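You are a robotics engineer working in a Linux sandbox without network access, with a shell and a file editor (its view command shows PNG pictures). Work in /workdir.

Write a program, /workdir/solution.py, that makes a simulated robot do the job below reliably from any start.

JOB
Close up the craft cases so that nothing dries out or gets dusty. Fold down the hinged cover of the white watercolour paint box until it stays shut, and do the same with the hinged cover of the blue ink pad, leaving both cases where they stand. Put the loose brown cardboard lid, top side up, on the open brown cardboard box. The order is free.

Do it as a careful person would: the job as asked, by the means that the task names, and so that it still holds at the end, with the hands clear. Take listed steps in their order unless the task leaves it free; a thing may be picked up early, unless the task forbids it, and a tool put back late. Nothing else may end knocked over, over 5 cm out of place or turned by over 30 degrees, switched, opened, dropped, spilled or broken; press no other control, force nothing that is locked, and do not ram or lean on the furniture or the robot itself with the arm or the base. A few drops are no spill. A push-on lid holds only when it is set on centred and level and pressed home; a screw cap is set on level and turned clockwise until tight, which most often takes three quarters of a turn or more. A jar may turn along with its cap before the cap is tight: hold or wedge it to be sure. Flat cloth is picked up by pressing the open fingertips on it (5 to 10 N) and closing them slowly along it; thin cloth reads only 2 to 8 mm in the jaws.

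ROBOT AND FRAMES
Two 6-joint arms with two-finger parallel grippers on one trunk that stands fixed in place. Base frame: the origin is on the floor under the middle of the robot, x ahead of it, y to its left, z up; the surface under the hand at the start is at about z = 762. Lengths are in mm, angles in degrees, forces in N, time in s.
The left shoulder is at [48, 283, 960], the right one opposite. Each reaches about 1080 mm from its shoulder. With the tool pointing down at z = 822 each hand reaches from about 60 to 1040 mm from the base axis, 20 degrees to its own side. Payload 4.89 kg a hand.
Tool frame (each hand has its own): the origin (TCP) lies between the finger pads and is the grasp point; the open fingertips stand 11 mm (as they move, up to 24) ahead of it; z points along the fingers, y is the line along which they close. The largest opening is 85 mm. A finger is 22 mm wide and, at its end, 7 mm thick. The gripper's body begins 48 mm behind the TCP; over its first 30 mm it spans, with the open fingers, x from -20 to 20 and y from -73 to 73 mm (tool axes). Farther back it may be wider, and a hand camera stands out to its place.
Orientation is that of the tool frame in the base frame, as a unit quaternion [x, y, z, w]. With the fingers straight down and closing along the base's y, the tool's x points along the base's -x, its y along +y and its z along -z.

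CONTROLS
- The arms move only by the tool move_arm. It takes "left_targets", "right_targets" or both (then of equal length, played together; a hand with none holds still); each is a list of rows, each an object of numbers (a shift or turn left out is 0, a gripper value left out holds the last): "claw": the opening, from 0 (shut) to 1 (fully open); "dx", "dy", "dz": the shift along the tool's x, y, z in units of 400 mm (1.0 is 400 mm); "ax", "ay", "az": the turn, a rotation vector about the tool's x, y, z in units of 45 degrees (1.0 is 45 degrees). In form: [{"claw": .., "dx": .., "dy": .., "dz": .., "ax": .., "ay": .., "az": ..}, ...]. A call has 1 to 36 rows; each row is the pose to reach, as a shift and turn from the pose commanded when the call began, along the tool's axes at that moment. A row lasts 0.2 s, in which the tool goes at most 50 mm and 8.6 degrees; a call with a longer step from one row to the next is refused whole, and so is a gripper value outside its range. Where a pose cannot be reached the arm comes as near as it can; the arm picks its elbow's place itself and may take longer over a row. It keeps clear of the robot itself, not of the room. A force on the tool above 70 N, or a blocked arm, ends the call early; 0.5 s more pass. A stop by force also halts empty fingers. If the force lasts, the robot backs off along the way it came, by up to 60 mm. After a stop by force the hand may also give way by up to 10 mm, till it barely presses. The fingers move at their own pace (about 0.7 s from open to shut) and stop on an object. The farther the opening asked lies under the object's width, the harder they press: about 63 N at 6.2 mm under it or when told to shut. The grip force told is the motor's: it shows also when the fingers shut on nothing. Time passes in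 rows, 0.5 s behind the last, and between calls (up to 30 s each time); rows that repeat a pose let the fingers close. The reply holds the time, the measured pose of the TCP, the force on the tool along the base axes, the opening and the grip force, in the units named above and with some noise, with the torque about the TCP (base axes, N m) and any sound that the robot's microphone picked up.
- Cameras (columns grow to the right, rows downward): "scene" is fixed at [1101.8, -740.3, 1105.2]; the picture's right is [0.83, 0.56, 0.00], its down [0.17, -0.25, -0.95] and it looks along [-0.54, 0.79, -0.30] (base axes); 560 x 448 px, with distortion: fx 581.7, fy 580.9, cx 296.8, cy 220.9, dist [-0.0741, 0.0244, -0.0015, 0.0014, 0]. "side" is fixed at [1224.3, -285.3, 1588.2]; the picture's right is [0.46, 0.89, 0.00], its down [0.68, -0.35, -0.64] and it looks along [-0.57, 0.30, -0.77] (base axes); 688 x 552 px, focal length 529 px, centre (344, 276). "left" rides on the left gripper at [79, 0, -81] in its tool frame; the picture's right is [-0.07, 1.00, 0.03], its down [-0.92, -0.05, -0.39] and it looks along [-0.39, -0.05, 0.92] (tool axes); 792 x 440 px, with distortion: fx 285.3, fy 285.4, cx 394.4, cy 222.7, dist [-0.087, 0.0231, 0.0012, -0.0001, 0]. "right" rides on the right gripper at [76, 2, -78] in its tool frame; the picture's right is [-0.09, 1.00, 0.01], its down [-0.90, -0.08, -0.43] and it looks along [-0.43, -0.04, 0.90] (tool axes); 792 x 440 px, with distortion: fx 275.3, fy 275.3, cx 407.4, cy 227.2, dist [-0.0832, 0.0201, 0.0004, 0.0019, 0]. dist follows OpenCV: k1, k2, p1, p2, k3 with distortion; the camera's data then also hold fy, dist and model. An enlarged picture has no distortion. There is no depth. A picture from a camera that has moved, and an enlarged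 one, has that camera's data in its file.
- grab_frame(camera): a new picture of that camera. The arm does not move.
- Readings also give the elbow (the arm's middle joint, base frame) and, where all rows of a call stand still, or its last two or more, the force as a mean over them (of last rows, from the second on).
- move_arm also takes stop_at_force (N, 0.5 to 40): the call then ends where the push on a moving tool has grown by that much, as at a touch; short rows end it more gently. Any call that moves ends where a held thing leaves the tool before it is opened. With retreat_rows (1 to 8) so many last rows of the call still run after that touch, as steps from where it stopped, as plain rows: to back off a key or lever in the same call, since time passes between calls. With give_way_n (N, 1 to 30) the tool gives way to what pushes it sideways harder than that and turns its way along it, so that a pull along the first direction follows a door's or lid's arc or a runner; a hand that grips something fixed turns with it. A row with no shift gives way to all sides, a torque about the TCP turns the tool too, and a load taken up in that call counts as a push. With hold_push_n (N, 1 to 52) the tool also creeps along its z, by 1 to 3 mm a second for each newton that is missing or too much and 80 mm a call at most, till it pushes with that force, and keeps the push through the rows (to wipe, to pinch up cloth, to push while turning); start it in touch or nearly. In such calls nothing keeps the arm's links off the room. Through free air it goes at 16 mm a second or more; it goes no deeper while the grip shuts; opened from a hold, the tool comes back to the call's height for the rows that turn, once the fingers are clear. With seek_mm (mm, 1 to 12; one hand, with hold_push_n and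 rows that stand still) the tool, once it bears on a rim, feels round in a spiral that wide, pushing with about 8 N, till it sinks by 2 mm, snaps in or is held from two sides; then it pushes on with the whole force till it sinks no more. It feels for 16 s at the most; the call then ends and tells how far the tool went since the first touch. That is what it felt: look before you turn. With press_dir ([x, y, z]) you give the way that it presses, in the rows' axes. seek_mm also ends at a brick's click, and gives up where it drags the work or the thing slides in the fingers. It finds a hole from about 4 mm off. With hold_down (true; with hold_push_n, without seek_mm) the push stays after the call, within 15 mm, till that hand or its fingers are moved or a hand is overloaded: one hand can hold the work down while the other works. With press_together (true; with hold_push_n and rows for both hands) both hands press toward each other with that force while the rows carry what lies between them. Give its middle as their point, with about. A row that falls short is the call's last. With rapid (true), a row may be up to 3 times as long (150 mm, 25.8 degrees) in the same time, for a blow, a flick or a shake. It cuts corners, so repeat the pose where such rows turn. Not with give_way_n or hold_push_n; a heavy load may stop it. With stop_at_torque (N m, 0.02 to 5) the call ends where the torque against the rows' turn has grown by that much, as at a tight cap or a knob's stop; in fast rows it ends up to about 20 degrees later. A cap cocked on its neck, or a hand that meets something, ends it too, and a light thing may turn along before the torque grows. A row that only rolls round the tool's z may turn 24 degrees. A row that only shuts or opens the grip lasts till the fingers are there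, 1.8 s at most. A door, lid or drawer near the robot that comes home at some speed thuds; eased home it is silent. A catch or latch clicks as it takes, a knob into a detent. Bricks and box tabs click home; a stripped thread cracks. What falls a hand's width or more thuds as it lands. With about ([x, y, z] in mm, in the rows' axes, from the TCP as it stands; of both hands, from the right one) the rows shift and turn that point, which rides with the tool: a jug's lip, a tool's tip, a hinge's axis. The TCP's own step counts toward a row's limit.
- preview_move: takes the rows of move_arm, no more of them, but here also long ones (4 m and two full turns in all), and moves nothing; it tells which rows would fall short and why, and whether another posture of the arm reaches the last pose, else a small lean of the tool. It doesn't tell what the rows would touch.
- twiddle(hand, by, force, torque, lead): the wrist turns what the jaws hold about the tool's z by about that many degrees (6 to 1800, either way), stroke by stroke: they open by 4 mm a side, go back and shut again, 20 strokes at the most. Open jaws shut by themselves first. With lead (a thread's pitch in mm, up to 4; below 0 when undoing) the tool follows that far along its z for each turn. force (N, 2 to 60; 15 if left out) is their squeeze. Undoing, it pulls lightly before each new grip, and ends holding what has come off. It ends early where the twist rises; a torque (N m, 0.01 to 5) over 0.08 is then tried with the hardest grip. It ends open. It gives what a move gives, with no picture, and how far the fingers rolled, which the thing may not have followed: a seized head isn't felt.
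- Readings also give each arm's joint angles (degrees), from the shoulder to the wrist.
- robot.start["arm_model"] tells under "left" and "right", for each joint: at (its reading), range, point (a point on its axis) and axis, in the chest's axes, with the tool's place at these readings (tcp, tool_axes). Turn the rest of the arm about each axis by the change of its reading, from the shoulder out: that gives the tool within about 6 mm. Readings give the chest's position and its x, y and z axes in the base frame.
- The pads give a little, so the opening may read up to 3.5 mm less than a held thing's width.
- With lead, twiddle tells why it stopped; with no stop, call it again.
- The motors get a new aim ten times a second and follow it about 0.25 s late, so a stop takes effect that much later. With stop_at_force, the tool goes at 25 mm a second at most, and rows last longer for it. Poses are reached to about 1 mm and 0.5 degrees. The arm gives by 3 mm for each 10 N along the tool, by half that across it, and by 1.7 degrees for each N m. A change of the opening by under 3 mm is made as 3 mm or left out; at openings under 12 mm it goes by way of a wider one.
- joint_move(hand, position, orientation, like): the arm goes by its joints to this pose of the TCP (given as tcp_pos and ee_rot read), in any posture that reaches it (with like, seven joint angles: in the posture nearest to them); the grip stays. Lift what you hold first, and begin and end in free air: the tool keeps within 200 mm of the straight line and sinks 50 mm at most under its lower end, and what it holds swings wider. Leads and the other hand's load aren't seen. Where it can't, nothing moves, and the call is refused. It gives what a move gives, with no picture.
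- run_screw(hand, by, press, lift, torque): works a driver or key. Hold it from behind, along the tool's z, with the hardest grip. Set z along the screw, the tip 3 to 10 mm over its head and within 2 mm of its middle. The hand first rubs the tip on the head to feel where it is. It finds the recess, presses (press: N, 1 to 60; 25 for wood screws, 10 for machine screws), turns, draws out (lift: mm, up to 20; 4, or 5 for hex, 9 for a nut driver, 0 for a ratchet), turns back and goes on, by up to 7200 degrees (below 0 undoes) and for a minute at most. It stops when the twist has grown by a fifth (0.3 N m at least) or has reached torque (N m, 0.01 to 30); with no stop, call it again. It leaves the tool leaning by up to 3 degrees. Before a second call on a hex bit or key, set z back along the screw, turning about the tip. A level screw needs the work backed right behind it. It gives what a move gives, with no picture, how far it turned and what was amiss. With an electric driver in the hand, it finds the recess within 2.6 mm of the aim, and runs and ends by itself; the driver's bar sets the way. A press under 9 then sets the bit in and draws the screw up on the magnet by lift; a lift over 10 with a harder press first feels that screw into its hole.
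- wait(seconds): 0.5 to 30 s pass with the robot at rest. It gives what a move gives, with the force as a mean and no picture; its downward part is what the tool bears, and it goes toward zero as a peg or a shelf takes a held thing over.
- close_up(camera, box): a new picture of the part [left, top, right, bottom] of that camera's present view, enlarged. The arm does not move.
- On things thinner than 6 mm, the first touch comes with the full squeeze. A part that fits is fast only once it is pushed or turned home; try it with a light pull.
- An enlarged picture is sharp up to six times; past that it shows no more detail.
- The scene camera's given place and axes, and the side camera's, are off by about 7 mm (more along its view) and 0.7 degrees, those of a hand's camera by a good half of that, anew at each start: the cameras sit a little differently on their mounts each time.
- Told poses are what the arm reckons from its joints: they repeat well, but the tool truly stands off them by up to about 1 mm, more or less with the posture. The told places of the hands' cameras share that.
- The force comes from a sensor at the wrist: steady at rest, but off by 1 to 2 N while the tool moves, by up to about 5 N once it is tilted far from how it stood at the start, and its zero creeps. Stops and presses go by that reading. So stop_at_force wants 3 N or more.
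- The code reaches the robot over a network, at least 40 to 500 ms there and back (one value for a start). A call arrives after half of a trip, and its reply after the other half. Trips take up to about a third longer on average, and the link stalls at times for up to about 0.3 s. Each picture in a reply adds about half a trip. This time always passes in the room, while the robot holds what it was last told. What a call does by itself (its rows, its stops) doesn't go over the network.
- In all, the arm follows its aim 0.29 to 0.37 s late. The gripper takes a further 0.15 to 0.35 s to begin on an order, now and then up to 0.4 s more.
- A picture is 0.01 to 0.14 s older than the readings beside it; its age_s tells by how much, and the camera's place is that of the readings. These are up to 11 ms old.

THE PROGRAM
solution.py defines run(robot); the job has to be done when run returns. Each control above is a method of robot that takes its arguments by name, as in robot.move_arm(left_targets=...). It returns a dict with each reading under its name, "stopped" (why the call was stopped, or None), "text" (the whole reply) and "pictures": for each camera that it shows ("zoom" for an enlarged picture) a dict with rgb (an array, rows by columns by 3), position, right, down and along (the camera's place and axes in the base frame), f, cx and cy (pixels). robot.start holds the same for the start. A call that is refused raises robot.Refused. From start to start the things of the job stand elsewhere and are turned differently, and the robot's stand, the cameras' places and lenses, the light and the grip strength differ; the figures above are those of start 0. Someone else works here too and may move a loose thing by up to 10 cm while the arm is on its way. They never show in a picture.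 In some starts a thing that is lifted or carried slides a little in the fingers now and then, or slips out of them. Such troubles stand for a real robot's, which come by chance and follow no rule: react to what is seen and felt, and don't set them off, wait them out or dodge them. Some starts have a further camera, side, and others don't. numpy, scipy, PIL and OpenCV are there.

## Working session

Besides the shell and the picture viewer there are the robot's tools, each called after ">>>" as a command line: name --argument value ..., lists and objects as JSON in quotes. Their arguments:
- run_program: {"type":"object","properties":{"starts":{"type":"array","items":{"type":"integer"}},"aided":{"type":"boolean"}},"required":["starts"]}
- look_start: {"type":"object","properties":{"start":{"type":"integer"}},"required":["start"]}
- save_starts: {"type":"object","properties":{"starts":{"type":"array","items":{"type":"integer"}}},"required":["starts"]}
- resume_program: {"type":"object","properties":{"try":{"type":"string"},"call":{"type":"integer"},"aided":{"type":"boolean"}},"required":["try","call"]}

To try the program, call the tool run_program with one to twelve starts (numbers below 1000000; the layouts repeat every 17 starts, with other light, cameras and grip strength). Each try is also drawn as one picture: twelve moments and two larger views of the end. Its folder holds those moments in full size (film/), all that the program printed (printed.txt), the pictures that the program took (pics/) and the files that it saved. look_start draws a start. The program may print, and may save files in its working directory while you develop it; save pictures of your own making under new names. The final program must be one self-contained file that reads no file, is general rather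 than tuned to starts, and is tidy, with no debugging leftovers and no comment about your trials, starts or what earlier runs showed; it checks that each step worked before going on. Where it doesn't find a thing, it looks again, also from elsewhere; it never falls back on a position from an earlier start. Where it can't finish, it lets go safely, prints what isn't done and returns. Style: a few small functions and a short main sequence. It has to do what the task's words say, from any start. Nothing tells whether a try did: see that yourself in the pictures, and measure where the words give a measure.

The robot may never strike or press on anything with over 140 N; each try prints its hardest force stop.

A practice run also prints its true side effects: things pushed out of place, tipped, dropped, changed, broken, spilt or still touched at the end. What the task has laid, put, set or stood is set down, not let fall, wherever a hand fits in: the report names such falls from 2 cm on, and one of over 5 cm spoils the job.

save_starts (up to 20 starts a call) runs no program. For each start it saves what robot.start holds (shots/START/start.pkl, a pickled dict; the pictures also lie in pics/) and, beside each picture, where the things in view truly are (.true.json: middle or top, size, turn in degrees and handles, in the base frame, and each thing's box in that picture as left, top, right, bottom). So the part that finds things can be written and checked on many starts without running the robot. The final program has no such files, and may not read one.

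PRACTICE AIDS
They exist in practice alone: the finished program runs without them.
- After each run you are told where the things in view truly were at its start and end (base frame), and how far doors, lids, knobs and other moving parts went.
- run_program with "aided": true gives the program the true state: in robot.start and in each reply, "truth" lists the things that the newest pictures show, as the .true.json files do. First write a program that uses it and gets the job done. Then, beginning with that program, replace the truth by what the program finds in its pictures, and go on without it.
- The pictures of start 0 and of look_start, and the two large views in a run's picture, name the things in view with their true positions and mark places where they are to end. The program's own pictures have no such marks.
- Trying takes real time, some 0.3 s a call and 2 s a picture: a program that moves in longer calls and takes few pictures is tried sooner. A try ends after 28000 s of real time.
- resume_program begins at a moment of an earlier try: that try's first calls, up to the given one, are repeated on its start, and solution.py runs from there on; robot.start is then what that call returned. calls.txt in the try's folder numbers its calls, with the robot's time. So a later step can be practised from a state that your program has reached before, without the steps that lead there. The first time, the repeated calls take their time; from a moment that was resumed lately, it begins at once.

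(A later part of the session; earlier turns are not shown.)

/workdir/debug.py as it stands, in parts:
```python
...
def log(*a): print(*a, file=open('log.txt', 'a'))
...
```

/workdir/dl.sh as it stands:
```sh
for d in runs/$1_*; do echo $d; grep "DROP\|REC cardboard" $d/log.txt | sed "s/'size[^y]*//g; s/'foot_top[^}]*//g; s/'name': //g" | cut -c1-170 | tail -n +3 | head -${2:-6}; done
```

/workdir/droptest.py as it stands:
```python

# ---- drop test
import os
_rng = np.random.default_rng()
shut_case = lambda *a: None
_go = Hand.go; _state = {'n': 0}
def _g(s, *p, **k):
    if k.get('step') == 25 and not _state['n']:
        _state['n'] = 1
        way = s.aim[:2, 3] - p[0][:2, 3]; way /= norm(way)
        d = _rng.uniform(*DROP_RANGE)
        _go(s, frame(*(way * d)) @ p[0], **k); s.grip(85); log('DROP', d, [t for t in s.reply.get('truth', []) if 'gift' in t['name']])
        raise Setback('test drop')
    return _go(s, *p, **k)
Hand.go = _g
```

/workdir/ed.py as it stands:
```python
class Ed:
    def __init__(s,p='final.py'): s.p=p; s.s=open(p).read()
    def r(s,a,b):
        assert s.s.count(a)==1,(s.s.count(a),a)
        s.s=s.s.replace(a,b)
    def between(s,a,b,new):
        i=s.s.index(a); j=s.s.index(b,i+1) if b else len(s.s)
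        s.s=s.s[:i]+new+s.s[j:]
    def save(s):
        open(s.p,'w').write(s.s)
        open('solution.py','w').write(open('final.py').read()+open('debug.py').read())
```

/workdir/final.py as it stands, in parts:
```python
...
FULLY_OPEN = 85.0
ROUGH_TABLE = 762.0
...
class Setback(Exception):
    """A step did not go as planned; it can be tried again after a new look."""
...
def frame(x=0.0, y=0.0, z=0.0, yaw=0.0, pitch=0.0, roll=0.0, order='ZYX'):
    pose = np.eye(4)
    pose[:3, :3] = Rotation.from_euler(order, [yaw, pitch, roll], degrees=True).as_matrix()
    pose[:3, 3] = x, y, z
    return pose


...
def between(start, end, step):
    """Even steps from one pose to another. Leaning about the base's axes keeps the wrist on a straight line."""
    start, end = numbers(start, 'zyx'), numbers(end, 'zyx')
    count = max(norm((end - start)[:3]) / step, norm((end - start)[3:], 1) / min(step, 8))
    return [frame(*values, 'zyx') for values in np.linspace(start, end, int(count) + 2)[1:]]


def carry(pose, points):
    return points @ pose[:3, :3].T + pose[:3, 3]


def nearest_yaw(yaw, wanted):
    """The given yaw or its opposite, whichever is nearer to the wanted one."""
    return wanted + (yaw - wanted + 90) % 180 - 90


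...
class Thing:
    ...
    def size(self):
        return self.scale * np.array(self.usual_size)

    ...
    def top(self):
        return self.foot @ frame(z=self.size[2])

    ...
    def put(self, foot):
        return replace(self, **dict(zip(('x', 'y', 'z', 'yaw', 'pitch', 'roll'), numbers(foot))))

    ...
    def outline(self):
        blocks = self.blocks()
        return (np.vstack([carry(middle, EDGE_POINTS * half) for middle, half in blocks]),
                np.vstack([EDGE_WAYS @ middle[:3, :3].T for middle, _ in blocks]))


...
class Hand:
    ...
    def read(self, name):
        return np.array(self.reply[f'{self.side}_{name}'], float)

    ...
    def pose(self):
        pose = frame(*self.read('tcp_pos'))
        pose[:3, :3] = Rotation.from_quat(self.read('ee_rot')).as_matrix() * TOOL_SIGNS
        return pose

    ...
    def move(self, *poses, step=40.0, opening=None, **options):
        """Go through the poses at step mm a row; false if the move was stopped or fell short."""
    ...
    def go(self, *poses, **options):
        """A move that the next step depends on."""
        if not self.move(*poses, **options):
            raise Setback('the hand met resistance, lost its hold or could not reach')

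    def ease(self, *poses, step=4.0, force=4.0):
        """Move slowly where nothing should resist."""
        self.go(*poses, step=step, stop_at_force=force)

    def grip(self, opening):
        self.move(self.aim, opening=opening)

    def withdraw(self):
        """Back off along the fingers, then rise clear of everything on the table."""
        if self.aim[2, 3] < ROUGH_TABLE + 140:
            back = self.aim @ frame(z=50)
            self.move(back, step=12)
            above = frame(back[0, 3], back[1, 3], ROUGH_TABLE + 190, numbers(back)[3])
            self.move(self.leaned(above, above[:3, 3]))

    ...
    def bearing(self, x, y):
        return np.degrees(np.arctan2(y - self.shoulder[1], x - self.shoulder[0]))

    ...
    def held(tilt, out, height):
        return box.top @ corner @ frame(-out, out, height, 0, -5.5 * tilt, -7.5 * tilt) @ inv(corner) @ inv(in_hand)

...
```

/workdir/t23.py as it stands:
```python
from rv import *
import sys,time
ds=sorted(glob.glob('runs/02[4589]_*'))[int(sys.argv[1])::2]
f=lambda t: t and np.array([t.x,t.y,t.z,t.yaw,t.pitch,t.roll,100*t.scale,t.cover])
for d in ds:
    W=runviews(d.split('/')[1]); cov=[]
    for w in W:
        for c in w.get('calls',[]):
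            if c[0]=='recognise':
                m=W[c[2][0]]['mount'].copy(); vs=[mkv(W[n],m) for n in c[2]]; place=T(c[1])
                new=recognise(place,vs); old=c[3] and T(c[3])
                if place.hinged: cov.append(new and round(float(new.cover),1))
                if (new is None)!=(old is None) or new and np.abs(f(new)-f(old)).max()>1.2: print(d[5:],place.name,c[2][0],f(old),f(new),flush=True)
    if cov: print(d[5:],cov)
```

```bash
cd /workdir && cat > e6.py <<'E'
from ed import Ed
e=Ed()
e.between("def recognise(","    mount = views[0].mount.copy()",'''def postures(place):
    """The ways a sighted thing may stand: a cover at any angle, cardboard at any height, the lid also leaning."""
    if place.hinged:
        ways = (0, 2), (0, 50), (0, 75), (0, 100), (0, 125), (0, 180), (180, 100), (180, 180)
        return [replace(place, yaw=place.yaw + turn, cover=cover, all_edges=True) for turn, cover in ways]
    level = [replace(place, z=place.z + rise) for rise in range(-20, 41, 6)]
    leans = [] if place.hollow else [(22, 0), (-22, 0), (0, 32), (0, -32)]
    return level + [replace(place, z=ROUGH_TABLE + 22, pitch=pitch, roll=roll) for pitch, roll in leans]


def recognise(place, views):
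    """The best supported fit of a thing sighted in the first picture, or None."""
    guesses = postures(place)
    if not place.hinged:
        eye, ray = views[0].picture['position'], place.top[:3, 3] - views[0].picture['position']
        guesses = [guess.put(frame(*eye + ray * (guess.top[2, 3] - eye[2]) / ray[2] - guess.top[:3, 3]) @ guess.foot)
                   for guess in guesses]
''')
e.r('''def pick_lid(hand, lid):
    """Take the lid by its long sides; gives the lid as it is then held."""
    lid = lid.put(lid.foot @ frame(yaw=nearest_yaw(lid.yaw, hand.bearing(lid.x, lid.y)) - lid.yaw))
''','''def make_room(hand, lid, box):
    """Where no finger fits between the lid and the box, slide the lid away under the fingertips."""
    rim = carry(inv(lid.top), box.outline()[0])
    in_the_way = rim[(abs(rim[:, 0]) < 16) & (abs(rim[:, 1]) < FULLY_OPEN / 2 + 13) & (rim[:, 2] > 15)]
    if len(in_the_way):
        hand.go(lid.top @ frame(z=70), opening=45)
        hand.move(lid.top @ frame(z=15), step=3, stop_at_force=3)
        hand.move(hand.aim @ frame(z=-1.5), hand.aim @ frame(0, -25 * np.sign(in_the_way[0, 1]), -1.5), step=3)
        raise Setback('the lid lay too close to the box')


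def pick_lid(hand, lid):
    """Take the lid by its long sides; gives the lid as it is then held."""
''')
e.r('''    lid = pick_lid(hand, lid)
''','''    lid = lid.put(lid.foot @ frame(yaw=nearest_yaw(lid.yaw, hand.bearing(lid.x, lid.y)) - lid.yaw))
    make_room(hand, lid, box)
    lid = pick_lid(hand, lid)
''')
e.r('''        hand.move(hand.aim @ frame(z=-1.5), hand.aim @ frame(0, -25 * np.sign(in_the_way[0, 1]), -1.5), step=3)
''','''        away = -25 * np.sign(in_the_way[0, 1])
        hand.move(*[hand.aim @ frame(0, y, z) for y, z in ((0, -1.5), (away, -1.5), (away, 30))], step=3)
''')
e.save()
E
python e6.py; sed -i "s/02\[4589\]/02[89]/" t23.py; export OMP_NUM_THREADS=1; time (python t23.py 0 > o1.txt & python t23.py 1 > o2.txt; wait); cat o1.txt o2.txt
sed -i "s/        raise Setback('test drop')/        s.reply['stopped'] = 'left the tool'; raise Setback('test drop')/" droptest.py; (cat final.py debug.py droptest.py; echo "DROP_RANGE=(86,100)") > solution.py
```

```text
028_start0 cardboard lid 14 [845.6 118.5 784.6 -15.5   0.1 -32.   99.6   0. ] [845.8 118.5 783.9 -15.6   0.2 -32.5 101.7   0. ]
028_start6 cardboard box 8 [611.2  85.1 763.2  69.7   0.    0.   99.9   0. ] [609.3  85.1 766.   69.5   0.    0.   99.9   0. ]
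029_start2 cardboard lid 32 [649.7 -22.5 803.5   2.7  -2.8  -2.1  98.1   0. ] [650.3 -21.4 795.8   2.5  -0.1  -0.2  99.6   0. ]
029_start2 cardboard lid 37 [649.6 -22.4 804.8   2.8  -2.7  -2.   97.9   0. ] [650.3 -21.3 796.    2.5  -0.3  -0.4  99.5   0. ]
029_start2 cardboard lid 42 [649.7 -22.4 805.    2.9  -4.7  -1.7  97.9   0. ] [650.4 -21.4 795.8   2.5  -0.3  -0.4  99.8   0. ]
real	2m47.041s
user	4m51.816s
sys	0m0.623s
```

>>> run_program --starts '[9,16,0]' --aided true

```text
start 9: the program ran to its end; ended at 464 s after 210 calls; force stops 0; side effects: none; picture: runs/030_start9/film.png
truly, at the start (base frame, mm): gift box lid middle [733.0, 422.0, 768.0], turned 2.0 degrees; gift box middle [804.0, 106.0, 780.0], turned -16.0 degrees; ink pad lid middle [775.0, -387.0, 803.0], turned to 100.2 degrees (shut 0.0, open 180.0); paint box lid middle [792.0, -138.0, 800.0], turned to 100.5 degrees (shut 0.0, open 180.0); ink pad middle [729.0, -383.0, 767.0], turned -94.0 degrees; paper circle middle [870.0, -545.0, 760.0], its own corners [[852.0, -524.0, 760.0], [849.0, -562.0, 760.0], [887.0, -565.0, 760.0], [890.0, -527.0, 760.0]], 100% lying open; glue cap middle [941.0, -470.0, 834.0], turned -94.0 degrees; glue stick middle [941.0, -470.0, 803.0], turned -94.0 degrees; paper slip middle [850.0, -664.0, 760.0], its own corners [[814.0, -611.0, 760.0], [813.0, -716.0, 760.0], [887.0, -717.0, 760.0], [888.0, -612.0, 760.0]], 100% lying open; glue stick knob middle [941.0, -470.0, 766.0], turned to -0.0 degrees (shut 0.0, open 360.0); paint box middle [748.0, -134.0, 766.0], turned -94.0 degrees
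truly, at the end (base frame, mm): gift box lid middle [805.0, 103.0, 796.0], turned -15.0 degrees; gift box middle [805.0, 103.0, 780.0], turned -15.0 degrees; ink pad lid middle [775.0, -387.0, 803.0], turned to 100.2 degrees (shut 0.0, open 180.0); paint box lid middle [792.0, -138.0, 800.0], turned to 100.5 degrees (shut 0.0, open 180.0); ink pad middle [729.0, -383.0, 767.0], turned -94.0 degrees
truly, parts that move: ink pad lid turns from 0 (shut) to 180 (open) degrees: 100.2 at the start, 100.2 to 100.2 on the way, 100.2 at the end; paint box lid turns from 0 (shut) to 180 (open) degrees: 100.5 at the start, 100.5 to 100.5 on the way, 100.5 at the end; glue stick knob turns from 0 (shut) to 360 (open) degrees: -0 at the start, -0 to -0 on the way, -0 at the end; lamp head turns from -20 (shut) to 70 (open) degrees: 27.6 at the start, 27.6 to 27.6 on the way, 27.6 at the end; lamp switch turns from -12 (shut) to 12 (open) degrees: 12 at the start, 12 to 12 on the way, 12 at the end; peg's sprung half turns from 0 (shut) to 14 (open) degrees: -0 at the start, -0 to -0 on the way, -0 at the end; peg's sprung half turns from 0 (shut) to 14 (open) degrees: -0 at the start, -0 to -0 on the way, -0 at the end; peg's sprung half turns from 0 (shut) to 14 (open) degrees: -0 at the start, -0 to -0 on the way, -0 at the end
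Looking again: test drop.
Looking again: the lid lay too close to the box.
Looking again: the lid lay too close to the box.
Looking again: the lid lay too close to the box.
Looking again: the lid lay too close to the box.
Looking again: the lid lay too close to the box.
Looking again: the lid lay too close to the box.

start 16: the program ran to its end; ended at 255 s after 120 calls; force stops 0; side effects: none; picture: runs/030_start16/film.png
truly, at the start (base frame, mm): gift box lid middle [768.0, 294.0, 774.0], turned -52.0 degrees; gift box middle [715.0, 80.0, 786.0], turned 137.0 degrees; ink pad lid middle [740.0, -370.0, 809.0], turned to 100.2 degrees (shut 0.0, open 180.0); paint box lid middle [763.0, -121.0, 809.0], turned to 101.4 degrees (shut 0.0, open 180.0); ink pad middle [693.0, -366.0, 773.0], turned -95.0 degrees; paint box middle [716.0, -117.0, 772.0], turned -95.0 degrees
truly, at the end (base frame, mm): gift box lid middle [715.0, 77.0, 802.0], turned -42.0 degrees; gift box middle [715.0, 78.0, 786.0], turned 137.0 degrees; ink pad lid middle [740.0, -370.0, 809.0], turned to 100.2 degrees (shut 0.0, open 180.0); paint box lid middle [763.0, -121.0, 809.0], turned to 101.4 degrees (shut 0.0, open 180.0); ink pad middle [693.0, -366.0, 773.0], turned -95.0 degrees
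truly, parts that move: ink pad lid turns from 0 (shut) to 180 (open) degrees: 100.2 at the start, 100.2 to 100.2 on the way, 100.2 at the end; paint box lid turns from 0 (shut) to 180 (open) degrees: 101.4 at the start, 101.4 to 101.4 on the way, 101.4 at the end; glue stick knob turns from 0 (shut) to 360 (open) degrees: -0 at the start, -0 to -0 on the way, -0 at the end; lamp head turns from -20 (shut) to 70 (open) degrees: 27.6 at the start, 27.6 to 27.6 on the way, 27.6 at the end; peg's sprung half turns from 0 (shut) to 14 (open) degrees: -0 at the start, -0 to -0 on the way, -0 at the end; lamp switch turns from -12 (shut) to 12 (open) degrees: 12 at the start, 12 to 12 on the way, 12 at the end; peg's sprung half turns from 0 (shut) to 14 (open) degrees: -0 at the start, -0 to -0 on the way, -0 at the end; peg's sprung half turns from 0 (shut) to 14 (open) degrees: -0 at the start, -0 to -0 on the way, -0 at the end
Looking again: test drop.
Looking again: the lid lay too close to the box.

start 0: the program ran to its end; ended at 248 s after 126 calls; force stops 0; side effects: none; picture: runs/030_start0/film.png
truly, at the start (base frame, mm): gift box lid middle [810.0, 427.0, 770.0], turned -83.0 degrees; gift box middle [818.0, 57.0, 782.0], turned -8.0 degrees; ink pad lid middle [832.0, -368.0, 805.0], turned to 100.2 degrees (shut 0.0, open 180.0); paint box lid middle [850.0, -119.0, 803.0], turned to 100.5 degrees (shut 0.0, open 180.0); ink pad middle [786.0, -364.0, 769.0], turned -95.0 degrees; pen cap middle [959.0, 229.0, 768.0], turned -176.0 degrees; felt pen middle [955.0, 283.0, 769.0], turned -176.0 degrees; paint box middle [806.0, -115.0, 768.0], turned -95.0 degrees
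truly, at the end (base frame, mm): gift box lid middle [820.0, 55.0, 798.0], turned -8.0 degrees; gift box middle [819.0, 55.0, 782.0], turned -8.0 degrees; ink pad lid middle [832.0, -368.0, 805.0], turned to 100.2 degrees (shut 0.0, open 180.0); paint box lid middle [850.0, -119.0, 803.0], turned to 100.5 degrees (shut 0.0, open 180.0); ink pad middle [786.0, -364.0, 769.0], turned -95.0 degrees
truly, parts that move: ink pad lid turns from 0 (shut) to 180 (open) degrees: 100.2 at the start, 100.2 to 100.2 on the way, 100.2 at the end; paint box lid turns from 0 (shut) to 180 (open) degrees: 100.5 at the start, 100.5 to 100.5 on the way, 100.5 at the end; peg's sprung half turns from 0 (shut) to 14 (open) degrees: -0 at the start, -0 to -0 on the way, -0 at the end; lamp switch turns from -12 (shut) to 12 (open) degrees: 12 at the start, 12 to 12 on the way, 12 at the end; peg's sprung half turns from 0 (shut) to 14 (open) degrees: -0 at the start, -0 to -0 on the way, -0 at the end; peg's sprung half turns from 0 (shut) to 14 (open) degrees: -0 at the start, -0 to -0 on the way, -0 at the end
Looking again: test drop.
Looking again: the lid lay too close to the box.
```

```bash
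cd /workdir && bash dl.sh $(ls runs | tail -1 | cut -c1-3); grep -A3 " o 45" runs/$(ls runs | tail -1 | cut -c1-3)*/log.txt | cut -c1-200
```

```text
runs/030_start0
DROP 93.62183507834715 [{'gift box lid', 'centre': [842.0, 144.0, 770.0], yaw': -8.0, 'tilt': 0, }, {'gift box', 'centre': [818.0, 57.0, 782.0], yaw': -8.0, 'tilt': 0, }]
REC cardboard lid [14, 15, 16] ('ard lid (842.9,143.2,763.0) yaw -8.0 pr 0.5,-0.1 sc 1.011 cov 0.0', [0.87, 0.85, 0.88]) [ 2.4  1.6 -5.   0.  -0.2  0.2] 3.9
REC cardboard box [17, 18, 19] ('ard box (818.3,57.0,761.9) yaw -8.0 pr 0.0,0.0 sc 1.011 cov 0.0', [0.85, 0.86, 0.9]) [ 2.4  1.6 -5.   0.  -0.2  0.2] 2.1
REC cardboard lid [20, 21, 22] ('ard lid (845.7,168.4,761.4) yaw -8.0 pr 0.4,-0.1 sc 1.015 cov 0.0', [0.86, 0.86, 0.89]) [ 2.1  1.6 -5.5  0.  -0.1  0.1] 3.6
REC cardboard box [23, 24, 25] ('ard box (818.5,56.8,760.7) yaw -8.1 pr 0.0,0.0 sc 1.015 cov 0.0', [0.75, 0.85, 0.84]) [ 2.1  1.6 -5.5  0.  -0.1  0.1] 1.9
REC cardboard lid [30, 31, 32] ('ard lid (820.2,54.4,790.7) yaw -8.6 pr 0.2,-0.2 sc 1.010 cov 0.0', [0.87, 0.86, 0.88]) [ 2.3  1.3 -5.4 -0.  -0.2  0.1] 3.6
runs/030_start16
DROP 94.88005806029598 [{'gift box lid', 'centre': [751.0, 151.0, 774.0], yaw': -44.0, 'tilt': 0, }, {'gift box', 'centre': [715.0, 80.0, 786.0], yaw': 137.0, 'tilt': 0, 
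REC cardboard lid [14, 15, 16] ('ard lid (751.7,152.0,766.9) yaw -44.5 pr -0.3,-0.4 sc 1.000 cov 0.0', [0.77, 0.73, 0.84]) [-2.9 -3.2 -0.7 -0.  -0.2  0.3] 3.6
REC cardboard box [17, 18, 19] ('ard box (715.4,80.1,767.8) yaw -43.4 pr 0.0,0.0 sc 1.000 cov 0.0', [0.7, 0.59, 0.68]) [-2.9 -3.2 -0.7 -0.  -0.2  0.3] 2.0
REC cardboard lid [20, 21, 22] ('ard lid (769.0,169.9,767.0) yaw -44.5 pr -0.1,-0.3 sc 1.000 cov 0.0', [0.84, 0.78, 0.85]) [-2.8 -3.2 -0.5 -0.  -0.2  0.3] 3.4
REC cardboard box [23, 24, 25] ('ard box (715.4,80.3,768.1) yaw -43.5 pr 0.0,0.0 sc 1.000 cov 0.0', [0.75, 0.59, 0.68]) [-2.8 -3.2 -0.5 -0.  -0.2  0.3] 1.9
REC cardboard lid [30, 31, 32] ('ard lid (716.0,78.0,795.3) yaw -42.5 pr -0.0,-0.3 sc 0.998 cov 0.0', [0.81, 0.8, 0.81]) [-3.  -2.9 -1.  -0.  -0.1  0.3] 3.5
runs/030_start9
DROP 89.0562801436 [{'gift box lid', 'centre': [809.0, 182.0, 768.0], yaw': -14.0, 'tilt': 0, }, {'gift box', 'centre': [804.0, 105.0, 780.0], yaw': -15.0, 'tilt': 0, }]
REC cardboard lid [14, 15, 16] ('ard lid (808.8,182.1,758.7) yaw -13.5 pr 0.1,-0.1 sc 1.001 cov 0.0', [0.86, 0.68, 0.82]) [-3.  -1.4 -4.1 -0.1 -0.2  0.1] 3.9
REC cardboard box [17, 18, 19] ('ard box (803.2,105.6,759.5) yaw -14.7 pr 0.0,0.0 sc 1.001 cov 0.0', [0.82, 0.87, 0.84]) [-3.  -1.4 -4.1 -0.1 -0.2  0.1] 2.2
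REC cardboard lid [20, 21, 22] ('ard lid (808.8,182.5,759.1) yaw -13.6 pr 0.0,-0.1 sc 0.998 cov 0.0', [0.87, 0.68, 0.83]) [-2.5 -0.6 -4.2 -0.1 -0.4  0.3] 4.0
REC cardboard box [23, 24, 25] ('ard box (803.2,105.4,759.4) yaw -14.6 pr 0.0,0.0 sc 0.998 cov 0.0', [0.87, 0.76, 0.87]) [-2.5 -0.6 -4.2 -0.1 -0.4  0.3] 2.2
REC cardboard lid [26, 27, 28] ('ard lid (809.2,184.9,759.8) yaw -13.6 pr 0.1,-0.0 sc 1.003 cov 0.0', [0.89, 0.85, 0.88]) [-2.7 -1.2 -2.6 -0.1 -0.4  0.2] 3.9
runs/030_start0/log.txt:   mv l 135.0 [843.6 143.2 849.4  -8.1   0.7  -0. ] err [ 0.1 -0.   0.2] F [ 0.2 -0.1  0.2] o 45.0 45.2 0.0   
runs/030_start0/log.txt-   mv l 139.3 [843.8 143.4 800.7  -8.    0.7  -0. ] err [0.6 0.3 6.5] F [ 0.3 -0.1  1.3] o None 45.2 0.1 ): the force on the tool changed by as muc  
runs/030_start0/log.txt-   mv l 144.2 [846.6 167.8 831.1  -8.    0.7  -0. ] err [-1.  -0.5  0.4] F [ 0.  -0.1 -0.4] o None 45.2 0.1   
runs/030_start0/log.txt-   mv l 145.7 [846.7 167.8 831.2  -8.    0.7  -0. ] err [-0.7 -0.3  0.4] F [ 0.4  0.1 -0.2] o 85.0 85.2 0.0   
--
runs/030_start16/log.txt:   mv l 135.7 [751.7 153.  852.8 -44.5  -0.2  -0.7] err [-0.3  0.1 -0.1] F [-0.1 -0.5 -0.9] o 45.0 45.2 0.1   
runs/030_start16/log.txt-   mv l 140.2 [751.4 152.3 804.2 -44.6  -0.1  -0.6] err [-0.2 -0.2  6.3] F [-0.1 -0.1  1.2] o None 45.2 0.1 ): the force on the tool changed by as muc  
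runs/030_start16/log.txt-   mv l 145.2 [769.3 170.2 834.  -44.6  -0.2  -0.7] err [0.3 0.  0.1] F [ 0.4 -0.2 -0.1] o None 45.2 0.1   
runs/030_start16/log.txt-   mv l 147.1 [769.3 170.1 834.2 -44.6  -0.2  -0.2] err [ 0.3 -0.1  0.2] F [ 0.5 -0.4 -0.2] o 85.0 85.2 0.1   
--
runs/030_start9/log.txt:   mv l 133.1 [808.5 181.9 845.3 -13.7   0.3  -0.2] err [-0.4 -0.4  0.6] F [-0.1 -0.1  0.1] o 45.0 45.2 0.0   
runs/030_start9/log.txt-   mv l 137.5 [809.3 182.3 797.4 -13.6   0.2  -0. ] err [0.4 0.2 7.7] F [ 0.  -0.3  1.4] o None 45.2 0.3 ): the force on the tool changed by as muc  
runs/030_start9/log.txt-   mv l 142.4 [814.7 206.8 827.1 -13.6   0.1  -0. ] err [-0.6  0.1 -0.3] F [ 0.  -0.4 -0.9] o None 45.2 0.0   
runs/030_start9/log.txt-   mv l 143.9 [814.7 206.8 827.1 -13.6   0.1  -0. ] err [-0.5  0.1 -0.2] F [ 0.2 -0.4 -0.9] o 85.0 85.3 0.1   
--
runs/030_start9/log.txt:   mv l 177.1 [808.4 183.2 845.3 -13.7   0.2  -0.3] err [-0.6  0.4  0.2] F [ 0.2 -0.4  0.2] o 45.0 45.2 0.0   
runs/030_start9/log.txt-   mv l 181.5 [809.  182.7 797.4 -13.6   0.1  -0.1] err [0.2 0.2 7.3] F [ 0.2 -0.3  0.2] o None 45.2 0.1 ): the force on the tool changed by as muc  
runs/030_start9/log.txt-   mv l 186.4 [814.8 207.2 827.2 -13.6   0.1  -0.2] err [-0.2  0.1 -0.1] F [ 0.   0.  -0.8] o None 45.2 0.0   
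runs/030_start9/log.txt-   mv l 187.9 [814.8 207.1 827.3 -13.6   0.1  -0.2] err [-0.1 -0.  -0. ] F [-0.1 -0.1 -0.5] o 85.0 85.3 0.0   
--
runs/030_start9/log.txt:   mv l 220.7 [809.3 184.1 845.6 -13.8   0.2   0.1] err [ 0.1 -0.8 -0.3] F [ 0.2 -0.1  0.4] o 45.0 45.2 0.1   
runs/030_start9/log.txt-   mv l 225.1 [809.  184.8 797.4 -13.6   0.3  -0. ] err [-0.2 -0.2  6.5] F [-0.5 -0.1  1.4] o None 45.2 0.9 ): the force on the tool changed by as muc  
runs/030_start9/log.txt-   mv l 230.0 [815.3 209.7 827.  -13.7   0.2   0.1] err [ 0.1  0.7 -0.4] F [ 0.2  0.1 -0.3] o None 45.2 0.1   
runs/030_start9/log.txt-   mv l 231.5 [815.4 209.7 827.  -13.7   0.2   0.1] err [ 0.2  0.5 -0.3] F [ 0.2  0.1 -0.4] o 85.0 85.3 0.1   
--
runs/030_start9/log.txt:   mv l 264.7 [808.9 184.7 845.  -13.7  -0.3  -0.2] err [-0.5 -0.4  0.2] F [ 0.2 -0.2  0.4] o 45.0 45.2 0.0   
runs/030_start9/log.txt-   mv l 269.0 [808.9 184.8 797.3 -13.6  -0.3  -0.2] err [-0.5 -0.2  7.5] F [-0.4  0.   1.2] o None 45.2 0.0 ): the force on the tool changed by as muc  
runs/030_start9/log.txt-   mv l 273.9 [815.5 209.3 827.4 -13.6   0.3  -0.2] err [0.8 0.3 0.2] F [-0.4  0.1 -0.5] o None 45.2 0.2   
runs/030_start9/log.txt-   mv l 275.4 [815.5 209.3 827.4 -13.6   0.3  -0.2] err [0.6 0.2 0.1] F [-0.2  0.2 -0.5] o 85.0 85.3 0.1   
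--
runs/030_start9/log.txt:   mv l 308.4 [811.1 187.4 845.3 -14.    0.3  -0.3] err [ 0.5 -0.1 -0.1] F [0.4 0.1 0.2] o 45.0 45.2 0.1   
runs/030_start9/log.txt-   mv l 312.8 [810.4 187.5 797.7 -13.9   0.3  -0.2] err [0.2 0.1 7.3] F [0.  0.4 0.7] o None 45.2 0.1 ): the force on the tool changed by as muc  
runs/030_start9/log.txt-   mv l 317.7 [816.1 212.2 827.3 -13.9   0.3  -0.3] err [-0.6  0.3 -0.3] F [ 0.1  0.2 -0.3] o None 45.2 0.1   
runs/030_start9/log.txt-   mv l 319.2 [816.8 211.7 827.3 -13.9   0.3  -0.3] err [ 0.4 -0.1 -0.2] F [-0.2  0.4 -0.3] o 85.0 85.3 0.0   
--
runs/030_start9/log.txt:   mv l 353.9 [813.5 196.3 845.7 -13.7   0.5  -0.4] err [ 0.7 -0.1  0.1] F [-0.1  1.2 -0.2] o 45.0 45.2 0.2   
runs/030_start9/log.txt-   mv l 358.3 [813.1 196.3 797.7 -13.6   0.5  -0.3] err [0.5 0.  7.1] F [-1.2  0.1  1.8] o None 45.2 0.0 ): the force on the tool changed by as muc  
runs/030_start9/log.txt-   mv l 363.2 [818.2 220.5 827.1 -13.6   0.3  -0. ] err [-1.  -0.4 -0.5] F [-0.3  1.1 -0.3] o None 45.2 0.1   
runs/030_start9/log.txt-   mv l 364.7 [818.2 220.5 827.1 -13.6   0.3  -0. ] err [-0.7 -0.3 -0.4] F [-0.1  0.8 -0.3] o 85.0 85.3 0.2   
```

```bash
cd /workdir && cat > e7.py <<'E'
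from ed import Ed
e=Ed()
e.r("((0, -1.5), (away, -1.5), (away, 30))","((0, -3), (away, -3), (away, 30))")
e.save()
E
python e7.py; cat > pattest.py <<'E'
_cap = cap_box
def cap_box(hands, lid, box):
    _cap(hands, lid, box)
    hand = hands[0]
    t = [t for t in hand.reply['truth'] if t['name'] == 'gift box lid'][0]
    top = frame(t['centre'][0], t['centre'][1], t['centre'][2] + 8, nearest_yaw(t['yaw'] + 90, 0))
    hand.go(top @ frame(z=70), opening=70)
    hand.move(top @ frame(z=10), step=3, stop_at_force=3)
    for k in range(5):
        hand.move(hand.aim @ frame(z=-2), step=2)
        log('PAT', hand.pose[2, 3], hand.read('contact_force'), hand.reply.get('heard'), [(t['centre'], t['foot_top_z']) for t in hand.reply['truth'] if 'gift' in t['name']])
    hand.withdraw()
E
(cat final.py debug.py droptest.py pattest.py; echo "DROP_RANGE=(86,92)") > solution.py
```

```text
(no output)
```

>>> run_program --starts '[9]' --aided true

```text
start 9: the program ran to its end; ended at 424 s after 184 calls; force stops 0; side effects: none; picture: runs/031_start9/film.png
truly, at the start (base frame, mm): gift box lid middle [733.0, 422.0, 768.0], turned 2.0 degrees; gift box middle [804.0, 106.0, 780.0], turned -16.0 degrees; ink pad lid middle [775.0, -387.0, 803.0], turned to 100.2 degrees (shut 0.0, open 180.0); paint box lid middle [792.0, -138.0, 800.0], turned to 100.5 degrees (shut 0.0, open 180.0); ink pad middle [729.0, -383.0, 767.0], turned -94.0 degrees; paper circle middle [870.0, -545.0, 760.0], its own corners [[852.0, -524.0, 760.0], [849.0, -562.0, 760.0], [887.0, -565.0, 760.0], [890.0, -527.0, 760.0]], 100% lying open; glue cap middle [941.0, -470.0, 834.0], turned -94.0 degrees; glue stick middle [941.0, -470.0, 803.0], turned -94.0 degrees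; paper slip middle [850.0, -664.0, 760.0], its own corners [[814.0, -611.0, 760.0], [813.0, -716.0, 760.0], [887.0, -717.0, 760.0], [888.0, -612.0, 760.0]], 100% lying open; glue stick knob middle [941.0, -470.0, 766.0], turned to -0.0 degrees (shut 0.0, open 360.0); paint box middle [748.0, -134.0, 766.0], turned -94.0 degrees
truly, at the end (base frame, mm): gift box lid middle [814.0, 195.0, 768.0], turned -16.0 degrees; gift box middle [804.0, 106.0, 780.0], turned -16.0 degrees; ink pad lid middle [775.0, -387.0, 803.0], turned to 100.2 degrees (shut 0.0, open 180.0); paint box lid middle [792.0, -138.0, 800.0], turned to 100.5 degrees (shut 0.0, open 180.0); ink pad middle [729.0, -383.0, 767.0], turned -94.0 degrees
truly, parts that move: ink pad lid turns from 0 (shut) to 180 (open) degrees: 100.2 at the start, 100.2 to 100.2 on the way, 100.2 at the end; paint box lid turns from 0 (shut) to 180 (open) degrees: 100.5 at the start, 100.5 to 100.5 on the way, 100.5 at the end; glue stick knob turns from 0 (shut) to 360 (open) degrees: -0 at the start, -0 to -0 on the way, -0 at the end; lamp head turns from -20 (shut) to 70 (open) degrees: 27.6 at the start, 27.6 to 27.6 on the way, 27.6 at the end; lamp switch turns from -12 (shut) to 12 (open) degrees: 12 at the start, 12 to 12 on the way, 12 at the end; peg's sprung half turns from 0 (shut) to 14 (open) degrees: -0 at the start, -0 to -0 on the way, -0 at the end; peg's sprung half turns from 0 (shut) to 14 (open) degrees: -0 at the start, -0 to -0 on the way, -0 at the end; peg's sprung half turns from 0 (shut) to 14 (open) degrees: -0 at the start, -0 to -0 on the way, -0 at the end
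Looking again: test drop.
Looking again: the lid lay too close to the box.
Looking again: the lid lay too close to the box.
Looking again: the lid lay too close to the box.
Looking again: the lid lay too close to the box.
Looking again: the lid lay too close to the box.
Looking again: the lid lay too close to the box.
Looking again: the lid lay too close to the box.
Not done: the cardboard box is not closed (the lid does not sit on the box).
```

```bash
cd /workdir && bash dl.sh $(ls runs | tail -1 | cut -c1-3); grep -h "PAT" runs/$(ls runs | tail -1 | cut -c1-3)*/log.txt | cut -c1-200
```

```text
runs/031_start9
DROP 91.06487873545497 [{'gift box lid', 'centre': [811.0, 183.0, 768.0], yaw': -15.0, 'tilt': 0, }, {'gift box', 'centre': [804.0, 106.0, 780.0], yaw': -16.0, 'tilt': 0,
REC cardboard lid [14, 15, 16] ('ard lid (810.5,183.7,758.4) yaw -15.3 pr 0.0,-0.1 sc 1.001 cov 0.0', [0.86, 0.7, 0.85]) [-2.9 -1.1 -4.4 -0.1 -0.3  0.1] 3.7
REC cardboard box [17, 18, 19] ('ard box (803.6,106.5,758.9) yaw -15.5 pr 0.0,0.0 sc 1.001 cov 0.0', [0.88, 0.85, 0.86]) [-2.9 -1.1 -4.4 -0.1 -0.3  0.1] 2.0
REC cardboard lid [20, 21, 22] ('ard lid (810.6,184.5,759.1) yaw -15.3 pr 0.1,-0.1 sc 1.001 cov 0.0', [0.88, 0.78, 0.87]) [-3.1 -1.5 -3.8 -0.1 -0.2  0.1] 3.6
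REC cardboard box [23, 24, 25] ('ard box (803.8,106.6,759.3) yaw -15.5 pr 0.0,0.0 sc 1.001 cov 0.0', [0.88, 0.84, 0.88]) [-3.1 -1.5 -3.8 -0.1 -0.2  0.1] 2.1
REC cardboard lid [26, 27, 28] ('ard lid (811.3,187.5,759.0) yaw -15.4 pr 0.3,-0.2 sc 1.002 cov 0.0', [0.88, 0.87, 0.88]) [-3.2 -1.7 -4.  -0.1 -0.2  0.1] 3.6
```

```bash
cd /workdir && cat > e8.py <<'E'
from ed import Ed
e=Ed()
e.between("def make_room(","def pick_lid(",'''def make_room(hand, lid, box):
    """Where no finger fits between the lid and the box, push the lid past the box, to the middle of the arm's range."""
    x, y, z = carry(inv(lid.top), box.outline()[0]).T
    beside = x[(abs(y) < FULLY_OPEN / 2 + 13) & (z > 15)]
    if np.any(abs(beside) < 16):
        way = np.copysign(1, carry(inv(lid.top), hand.shoulder + [650, 0, 0])[0])
        behind = lid.foot @ frame(x=-way * (lid.size[0] / 2 + 18), z=31)
        hand.go(behind @ frame(z=60), opening=30)
        hand.ease(behind, behind @ frame(x=way * (max(way * beside) + 35)))
        raise Setback('the lid lay too close to the box')


''')
e.save()
E
python e8.py; (cat final.py debug.py droptest.py pattest.py; echo "DROP_RANGE=(86,94)") > solution.py
```

```text
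(no output)
```

>>> run_program --starts '[9,16]' --aided true

```text
start 9: the program ran to its end; ended at 197 s after 101 calls; force stops 0; side effects: none; picture: runs/032_start9/film.png
truly, at the start (base frame, mm): gift box lid middle [733.0, 422.0, 768.0], turned 2.0 degrees; gift box middle [804.0, 106.0, 780.0], turned -16.0 degrees; ink pad lid middle [775.0, -387.0, 803.0], turned to 100.2 degrees (shut 0.0, open 180.0); paint box lid middle [792.0, -138.0, 800.0], turned to 100.5 degrees (shut 0.0, open 180.0); ink pad middle [729.0, -383.0, 767.0], turned -94.0 degrees; paper circle middle [870.0, -545.0, 760.0], its own corners [[852.0, -524.0, 760.0], [849.0, -562.0, 760.0], [887.0, -565.0, 760.0], [890.0, -527.0, 760.0]], 100% lying open; glue cap middle [941.0, -470.0, 834.0], turned -94.0 degrees; glue stick middle [941.0, -470.0, 803.0], turned -94.0 degrees; paper slip middle [850.0, -664.0, 760.0], its own corners [[814.0, -611.0, 760.0], [813.0, -716.0, 760.0], [887.0, -717.0, 760.0], [888.0, -612.0, 760.0]], 100% lying open; glue stick knob middle [941.0, -470.0, 766.0], turned to -0.0 degrees (shut 0.0, open 360.0); paint box middle [748.0, -134.0, 766.0], turned -94.0 degrees
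truly, at the end (base frame, mm): gift box lid middle [806.0, 102.0, 796.0], turned -16.0 degrees; gift box middle [806.0, 103.0, 780.0], turned -17.0 degrees; ink pad lid middle [775.0, -387.0, 803.0], turned to 100.2 degrees (shut 0.0, open 180.0); paint box lid middle [792.0, -138.0, 800.0], turned to 100.5 degrees (shut 0.0, open 180.0); ink pad middle [729.0, -383.0, 767.0], turned -94.0 degrees
truly, parts that move: ink pad lid turns from 0 (shut) to 180 (open) degrees: 100.2 at the start, 100.2 to 100.2 on the way, 100.2 at the end; paint box lid turns from 0 (shut) to 180 (open) degrees: 100.5 at the start, 100.5 to 100.5 on the way, 100.5 at the end; glue stick knob turns from 0 (shut) to 360 (open) degrees: -0 at the start, -0 to -0 on the way, -0 at the end; lamp head turns from -20 (shut) to 70 (open) degrees: 27.6 at the start, 27.6 to 27.6 on the way, 27.6 at the end; lamp switch turns from -12 (shut) to 12 (open) degrees: 12 at the start, 12 to 12 on the way, 12 at the end; peg's sprung half turns from 0 (shut) to 14 (open) degrees: -0 at the start, -0 to -0 on the way, -0 at the end; peg's sprung half turns from 0 (shut) to 14 (open) degrees: -0 at the start, -0 to -0 on the way, -0 at the end; peg's sprung half turns from 0 (shut) to 14 (open) degrees: -0 at the start, -0 to -0 on the way, -0 at the end
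Looking again: test drop.

start 16: the program ran to its end; ended at 248 s after 122 calls; force stops 0; side effects: none; picture: runs/032_start16/film.png
truly, at the start (base frame, mm): gift box lid middle [768.0, 294.0, 774.0], turned -52.0 degrees; gift box middle [715.0, 80.0, 786.0], turned 137.0 degrees; ink pad lid middle [740.0, -370.0, 809.0], turned to 100.2 degrees (shut 0.0, open 180.0); paint box lid middle [763.0, -121.0, 809.0], turned to 101.4 degrees (shut 0.0, open 180.0); ink pad middle [693.0, -366.0, 773.0], turned -95.0 degrees; paint box middle [716.0, -117.0, 772.0], turned -95.0 degrees
truly, at the end (base frame, mm): gift box lid middle [717.0, 76.0, 802.0], turned -44.0 degrees; gift box middle [717.0, 77.0, 786.0], turned 136.0 degrees; ink pad lid middle [740.0, -370.0, 809.0], turned to 100.2 degrees (shut 0.0, open 180.0); paint box lid middle [763.0, -121.0, 809.0], turned to 101.4 degrees (shut 0.0, open 180.0); ink pad middle [693.0, -366.0, 773.0], turned -95.0 degrees
truly, parts that move: ink pad lid turns from 0 (shut) to 180 (open) degrees: 100.2 at the start, 100.2 to 100.2 on the way, 100.2 at the end; paint box lid turns from 0 (shut) to 180 (open) degrees: 101.4 at the start, 101.4 to 101.4 on the way, 101.4 at the end; glue stick knob turns from 0 (shut) to 360 (open) degrees: -0 at the start, -0 to -0 on the way, -0 at the end; lamp head turns from -20 (shut) to 70 (open) degrees: 27.6 at the start, 27.6 to 27.6 on the way, 27.6 at the end; peg's sprung half turns from 0 (shut) to 14 (open) degrees: -0 at the start, -0 to -0 on the way, -0 at the end; lamp switch turns from -12 (shut) to 12 (open) degrees: 12 at the start, 12 to 12 on the way, 12 at the end; peg's sprung half turns from 0 (shut) to 14 (open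) degrees: -0 at the start, -0 to -0 on the way, -0 at the end; peg's sprung half turns from 0 (shut) to 14 (open) degrees: -0 at the start, -0 to -0 on the way, -0 at the end
Looking again: the cardboard lid is not where it was expected.
Looking again: test drop.
```

```bash
cd /workdir && bash dl.sh $(ls runs | tail -1 | cut -c1-3); grep -h "PAT" runs/$(ls runs | tail -1 | cut -c1-3)*/log.txt | cut -c1-200
```

```text
runs/032_start16
REC cardboard lid [13, 14, 15] ('ard lid (683.2,266.7,768.2) yaw -54.6 pr -0.1,-0.1 sc 0.997 cov 0.0', [0.79, 0.75, 0.84]) [-3.  -3.3  0.1  0.  -0.2  0.3] 3.2
REC cardboard box [16, 17, 18] ('ard box (716.8,79.6,765.1) yaw -43.0 pr 0.0,0.0 sc 0.997 cov 0.0', [0.75, 0.76, 0.7]) [-3.  -3.3  0.1  0.  -0.2  0.3] 1.8
DROP 89.5142080134261 [{'gift box lid', 'centre': [732.0, 146.0, 794.0], yaw': -31.0, 'tilt': 32, }, {'gift box', 'centre': [715.0, 80.0, 786.0], yaw': 137.0, 'tilt': 0, 
REC cardboard lid [22, 23, 24] ('ard lid (730.5,143.7,787.3) yaw -31.7 pr -0.2,-32.5 sc 0.998 cov 0.0', [0.74, 0.75, 0.77]) [-2.8 -3.  -1.9 -0.  -0.1  0.3] 3.3
REC cardboard lid [29, 30, 31] ('ard lid (716.7,76.6,794.7) yaw -44.1 pr -0.1,-0.0 sc 1.001 cov 0.0', [0.81, 0.8, 0.81]) [-3.1 -2.8 -0.8 -0.  -0.1  0.3] 3.4
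runs/032_start9
DROP 86.58877448000658 [{'gift box lid', 'centre': [812.0, 178.0, 787.0], yaw': -16.0, 'tilt': 32, }, {'gift box', 'centre': [804.0, 106.0, 780.0], yaw': -16.0, 'tilt': 0
REC cardboard lid [14, 15, 16] ('ard lid (810.1,174.4,779.4) yaw -15.4 pr 0.2,-31.6 sc 1.004 cov 0.0', [0.87, 0.87, 0.85]) [-3.  -1.3 -3.6 -0.  -0.3  0.1] 3.6
REC cardboard lid [21, 22, 23] ('ard lid (806.1,103.3,787.4) yaw -15.8 pr 0.1,-0.3 sc 1.002 cov 0.0', [0.89, 0.87, 0.89]) [-3.  -1.6 -3.4 -0.1 -0.2  0.1] 3.7
PAT 826.3 [ 0.1 -0.6  3.5] None [([717.0, 76.0, 802.0], [794.0, 810.0]), ([717.0, 77.0, 786.0], [766.0, 806.0])]
PAT 826.1 [-0.5 -0.8  5.6] None [([717.0, 76.0, 802.0], [794.0, 810.0]), ([717.0, 77.0, 786.0], [766.0, 806.0])]
PAT 825.8 [ 0.  -0.7 10. ] None [([717.0, 76.0, 802.0], [794.0, 810.0]), ([717.0, 77.0, 786.0], [766.0, 806.0])]
PAT 825.5 [-0.7 -0.6 13.5] None [([717.0, 76.0, 802.0], [794.0, 810.0]), ([717.0, 77.0, 786.0], [766.0, 806.0])]
PAT 825.2 [-1.3 -0.7 17.3] None [([717.0, 76.0, 802.0], [794.0, 810.0]), ([717.0, 77.0, 786.0], [766.0, 806.0])]
PAT 819.8 [ 0.4 -0.1  3.6] None [([806.0, 102.0, 796.0], [788.0, 804.0]), ([806.0, 103.0, 780.0], [760.0, 800.0])]
PAT 819.5 [-0.6  0.2  5.3] None [([806.0, 102.0, 796.0], [788.0, 804.0]), ([806.0, 103.0, 780.0], [760.0, 800.0])]
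PAT 819.2 [-1.5  0.7  9.9] None [([806.0, 102.0, 796.0], [788.0, 804.0]), ([806.0, 103.0, 780.0], [760.0, 800.0])]
PAT 819.0 [-1.8  0.5 13.1] None [([806.0, 102.0, 795.0], [787.0, 803.0]), ([806.0, 103.0, 780.0], [760.0, 800.0])]
PAT 818.8 [-1.5  0.3 16.2] None [([806.0, 102.0, 795.0], [787.0, 803.0]), ([806.0, 103.0, 780.0], [760.0, 800.0])]
```

```bash
cd /workdir && cat > tighttest.py <<'E'

_rng = np.random.default_rng()
shut_case = lambda *a: None
_go = Hand.go; _state = {'n': 0}
def _g(s, *p, **k):
    if k.get('step') == 25 and not _state['n']:
        _state['n'] = 1
        t = p[0] @ frame(-35 + _rng.uniform(-25, 25), 87, 0)
        _go(s, t, **k); s.move(t @ frame(z=-47), step=4, stop_at_force=3); s.grip(85); log('DROP', [t for t in s.reply.get('truth', []) if 'gift' in t['name']])
        s.reply['stopped'] = 'left the tool'; raise Setback('test drop')
    return _go(s, *p, **k)
Hand.go = _g
E
cat final.py debug.py tighttest.py > solution.py
```

```text
(no output)
```

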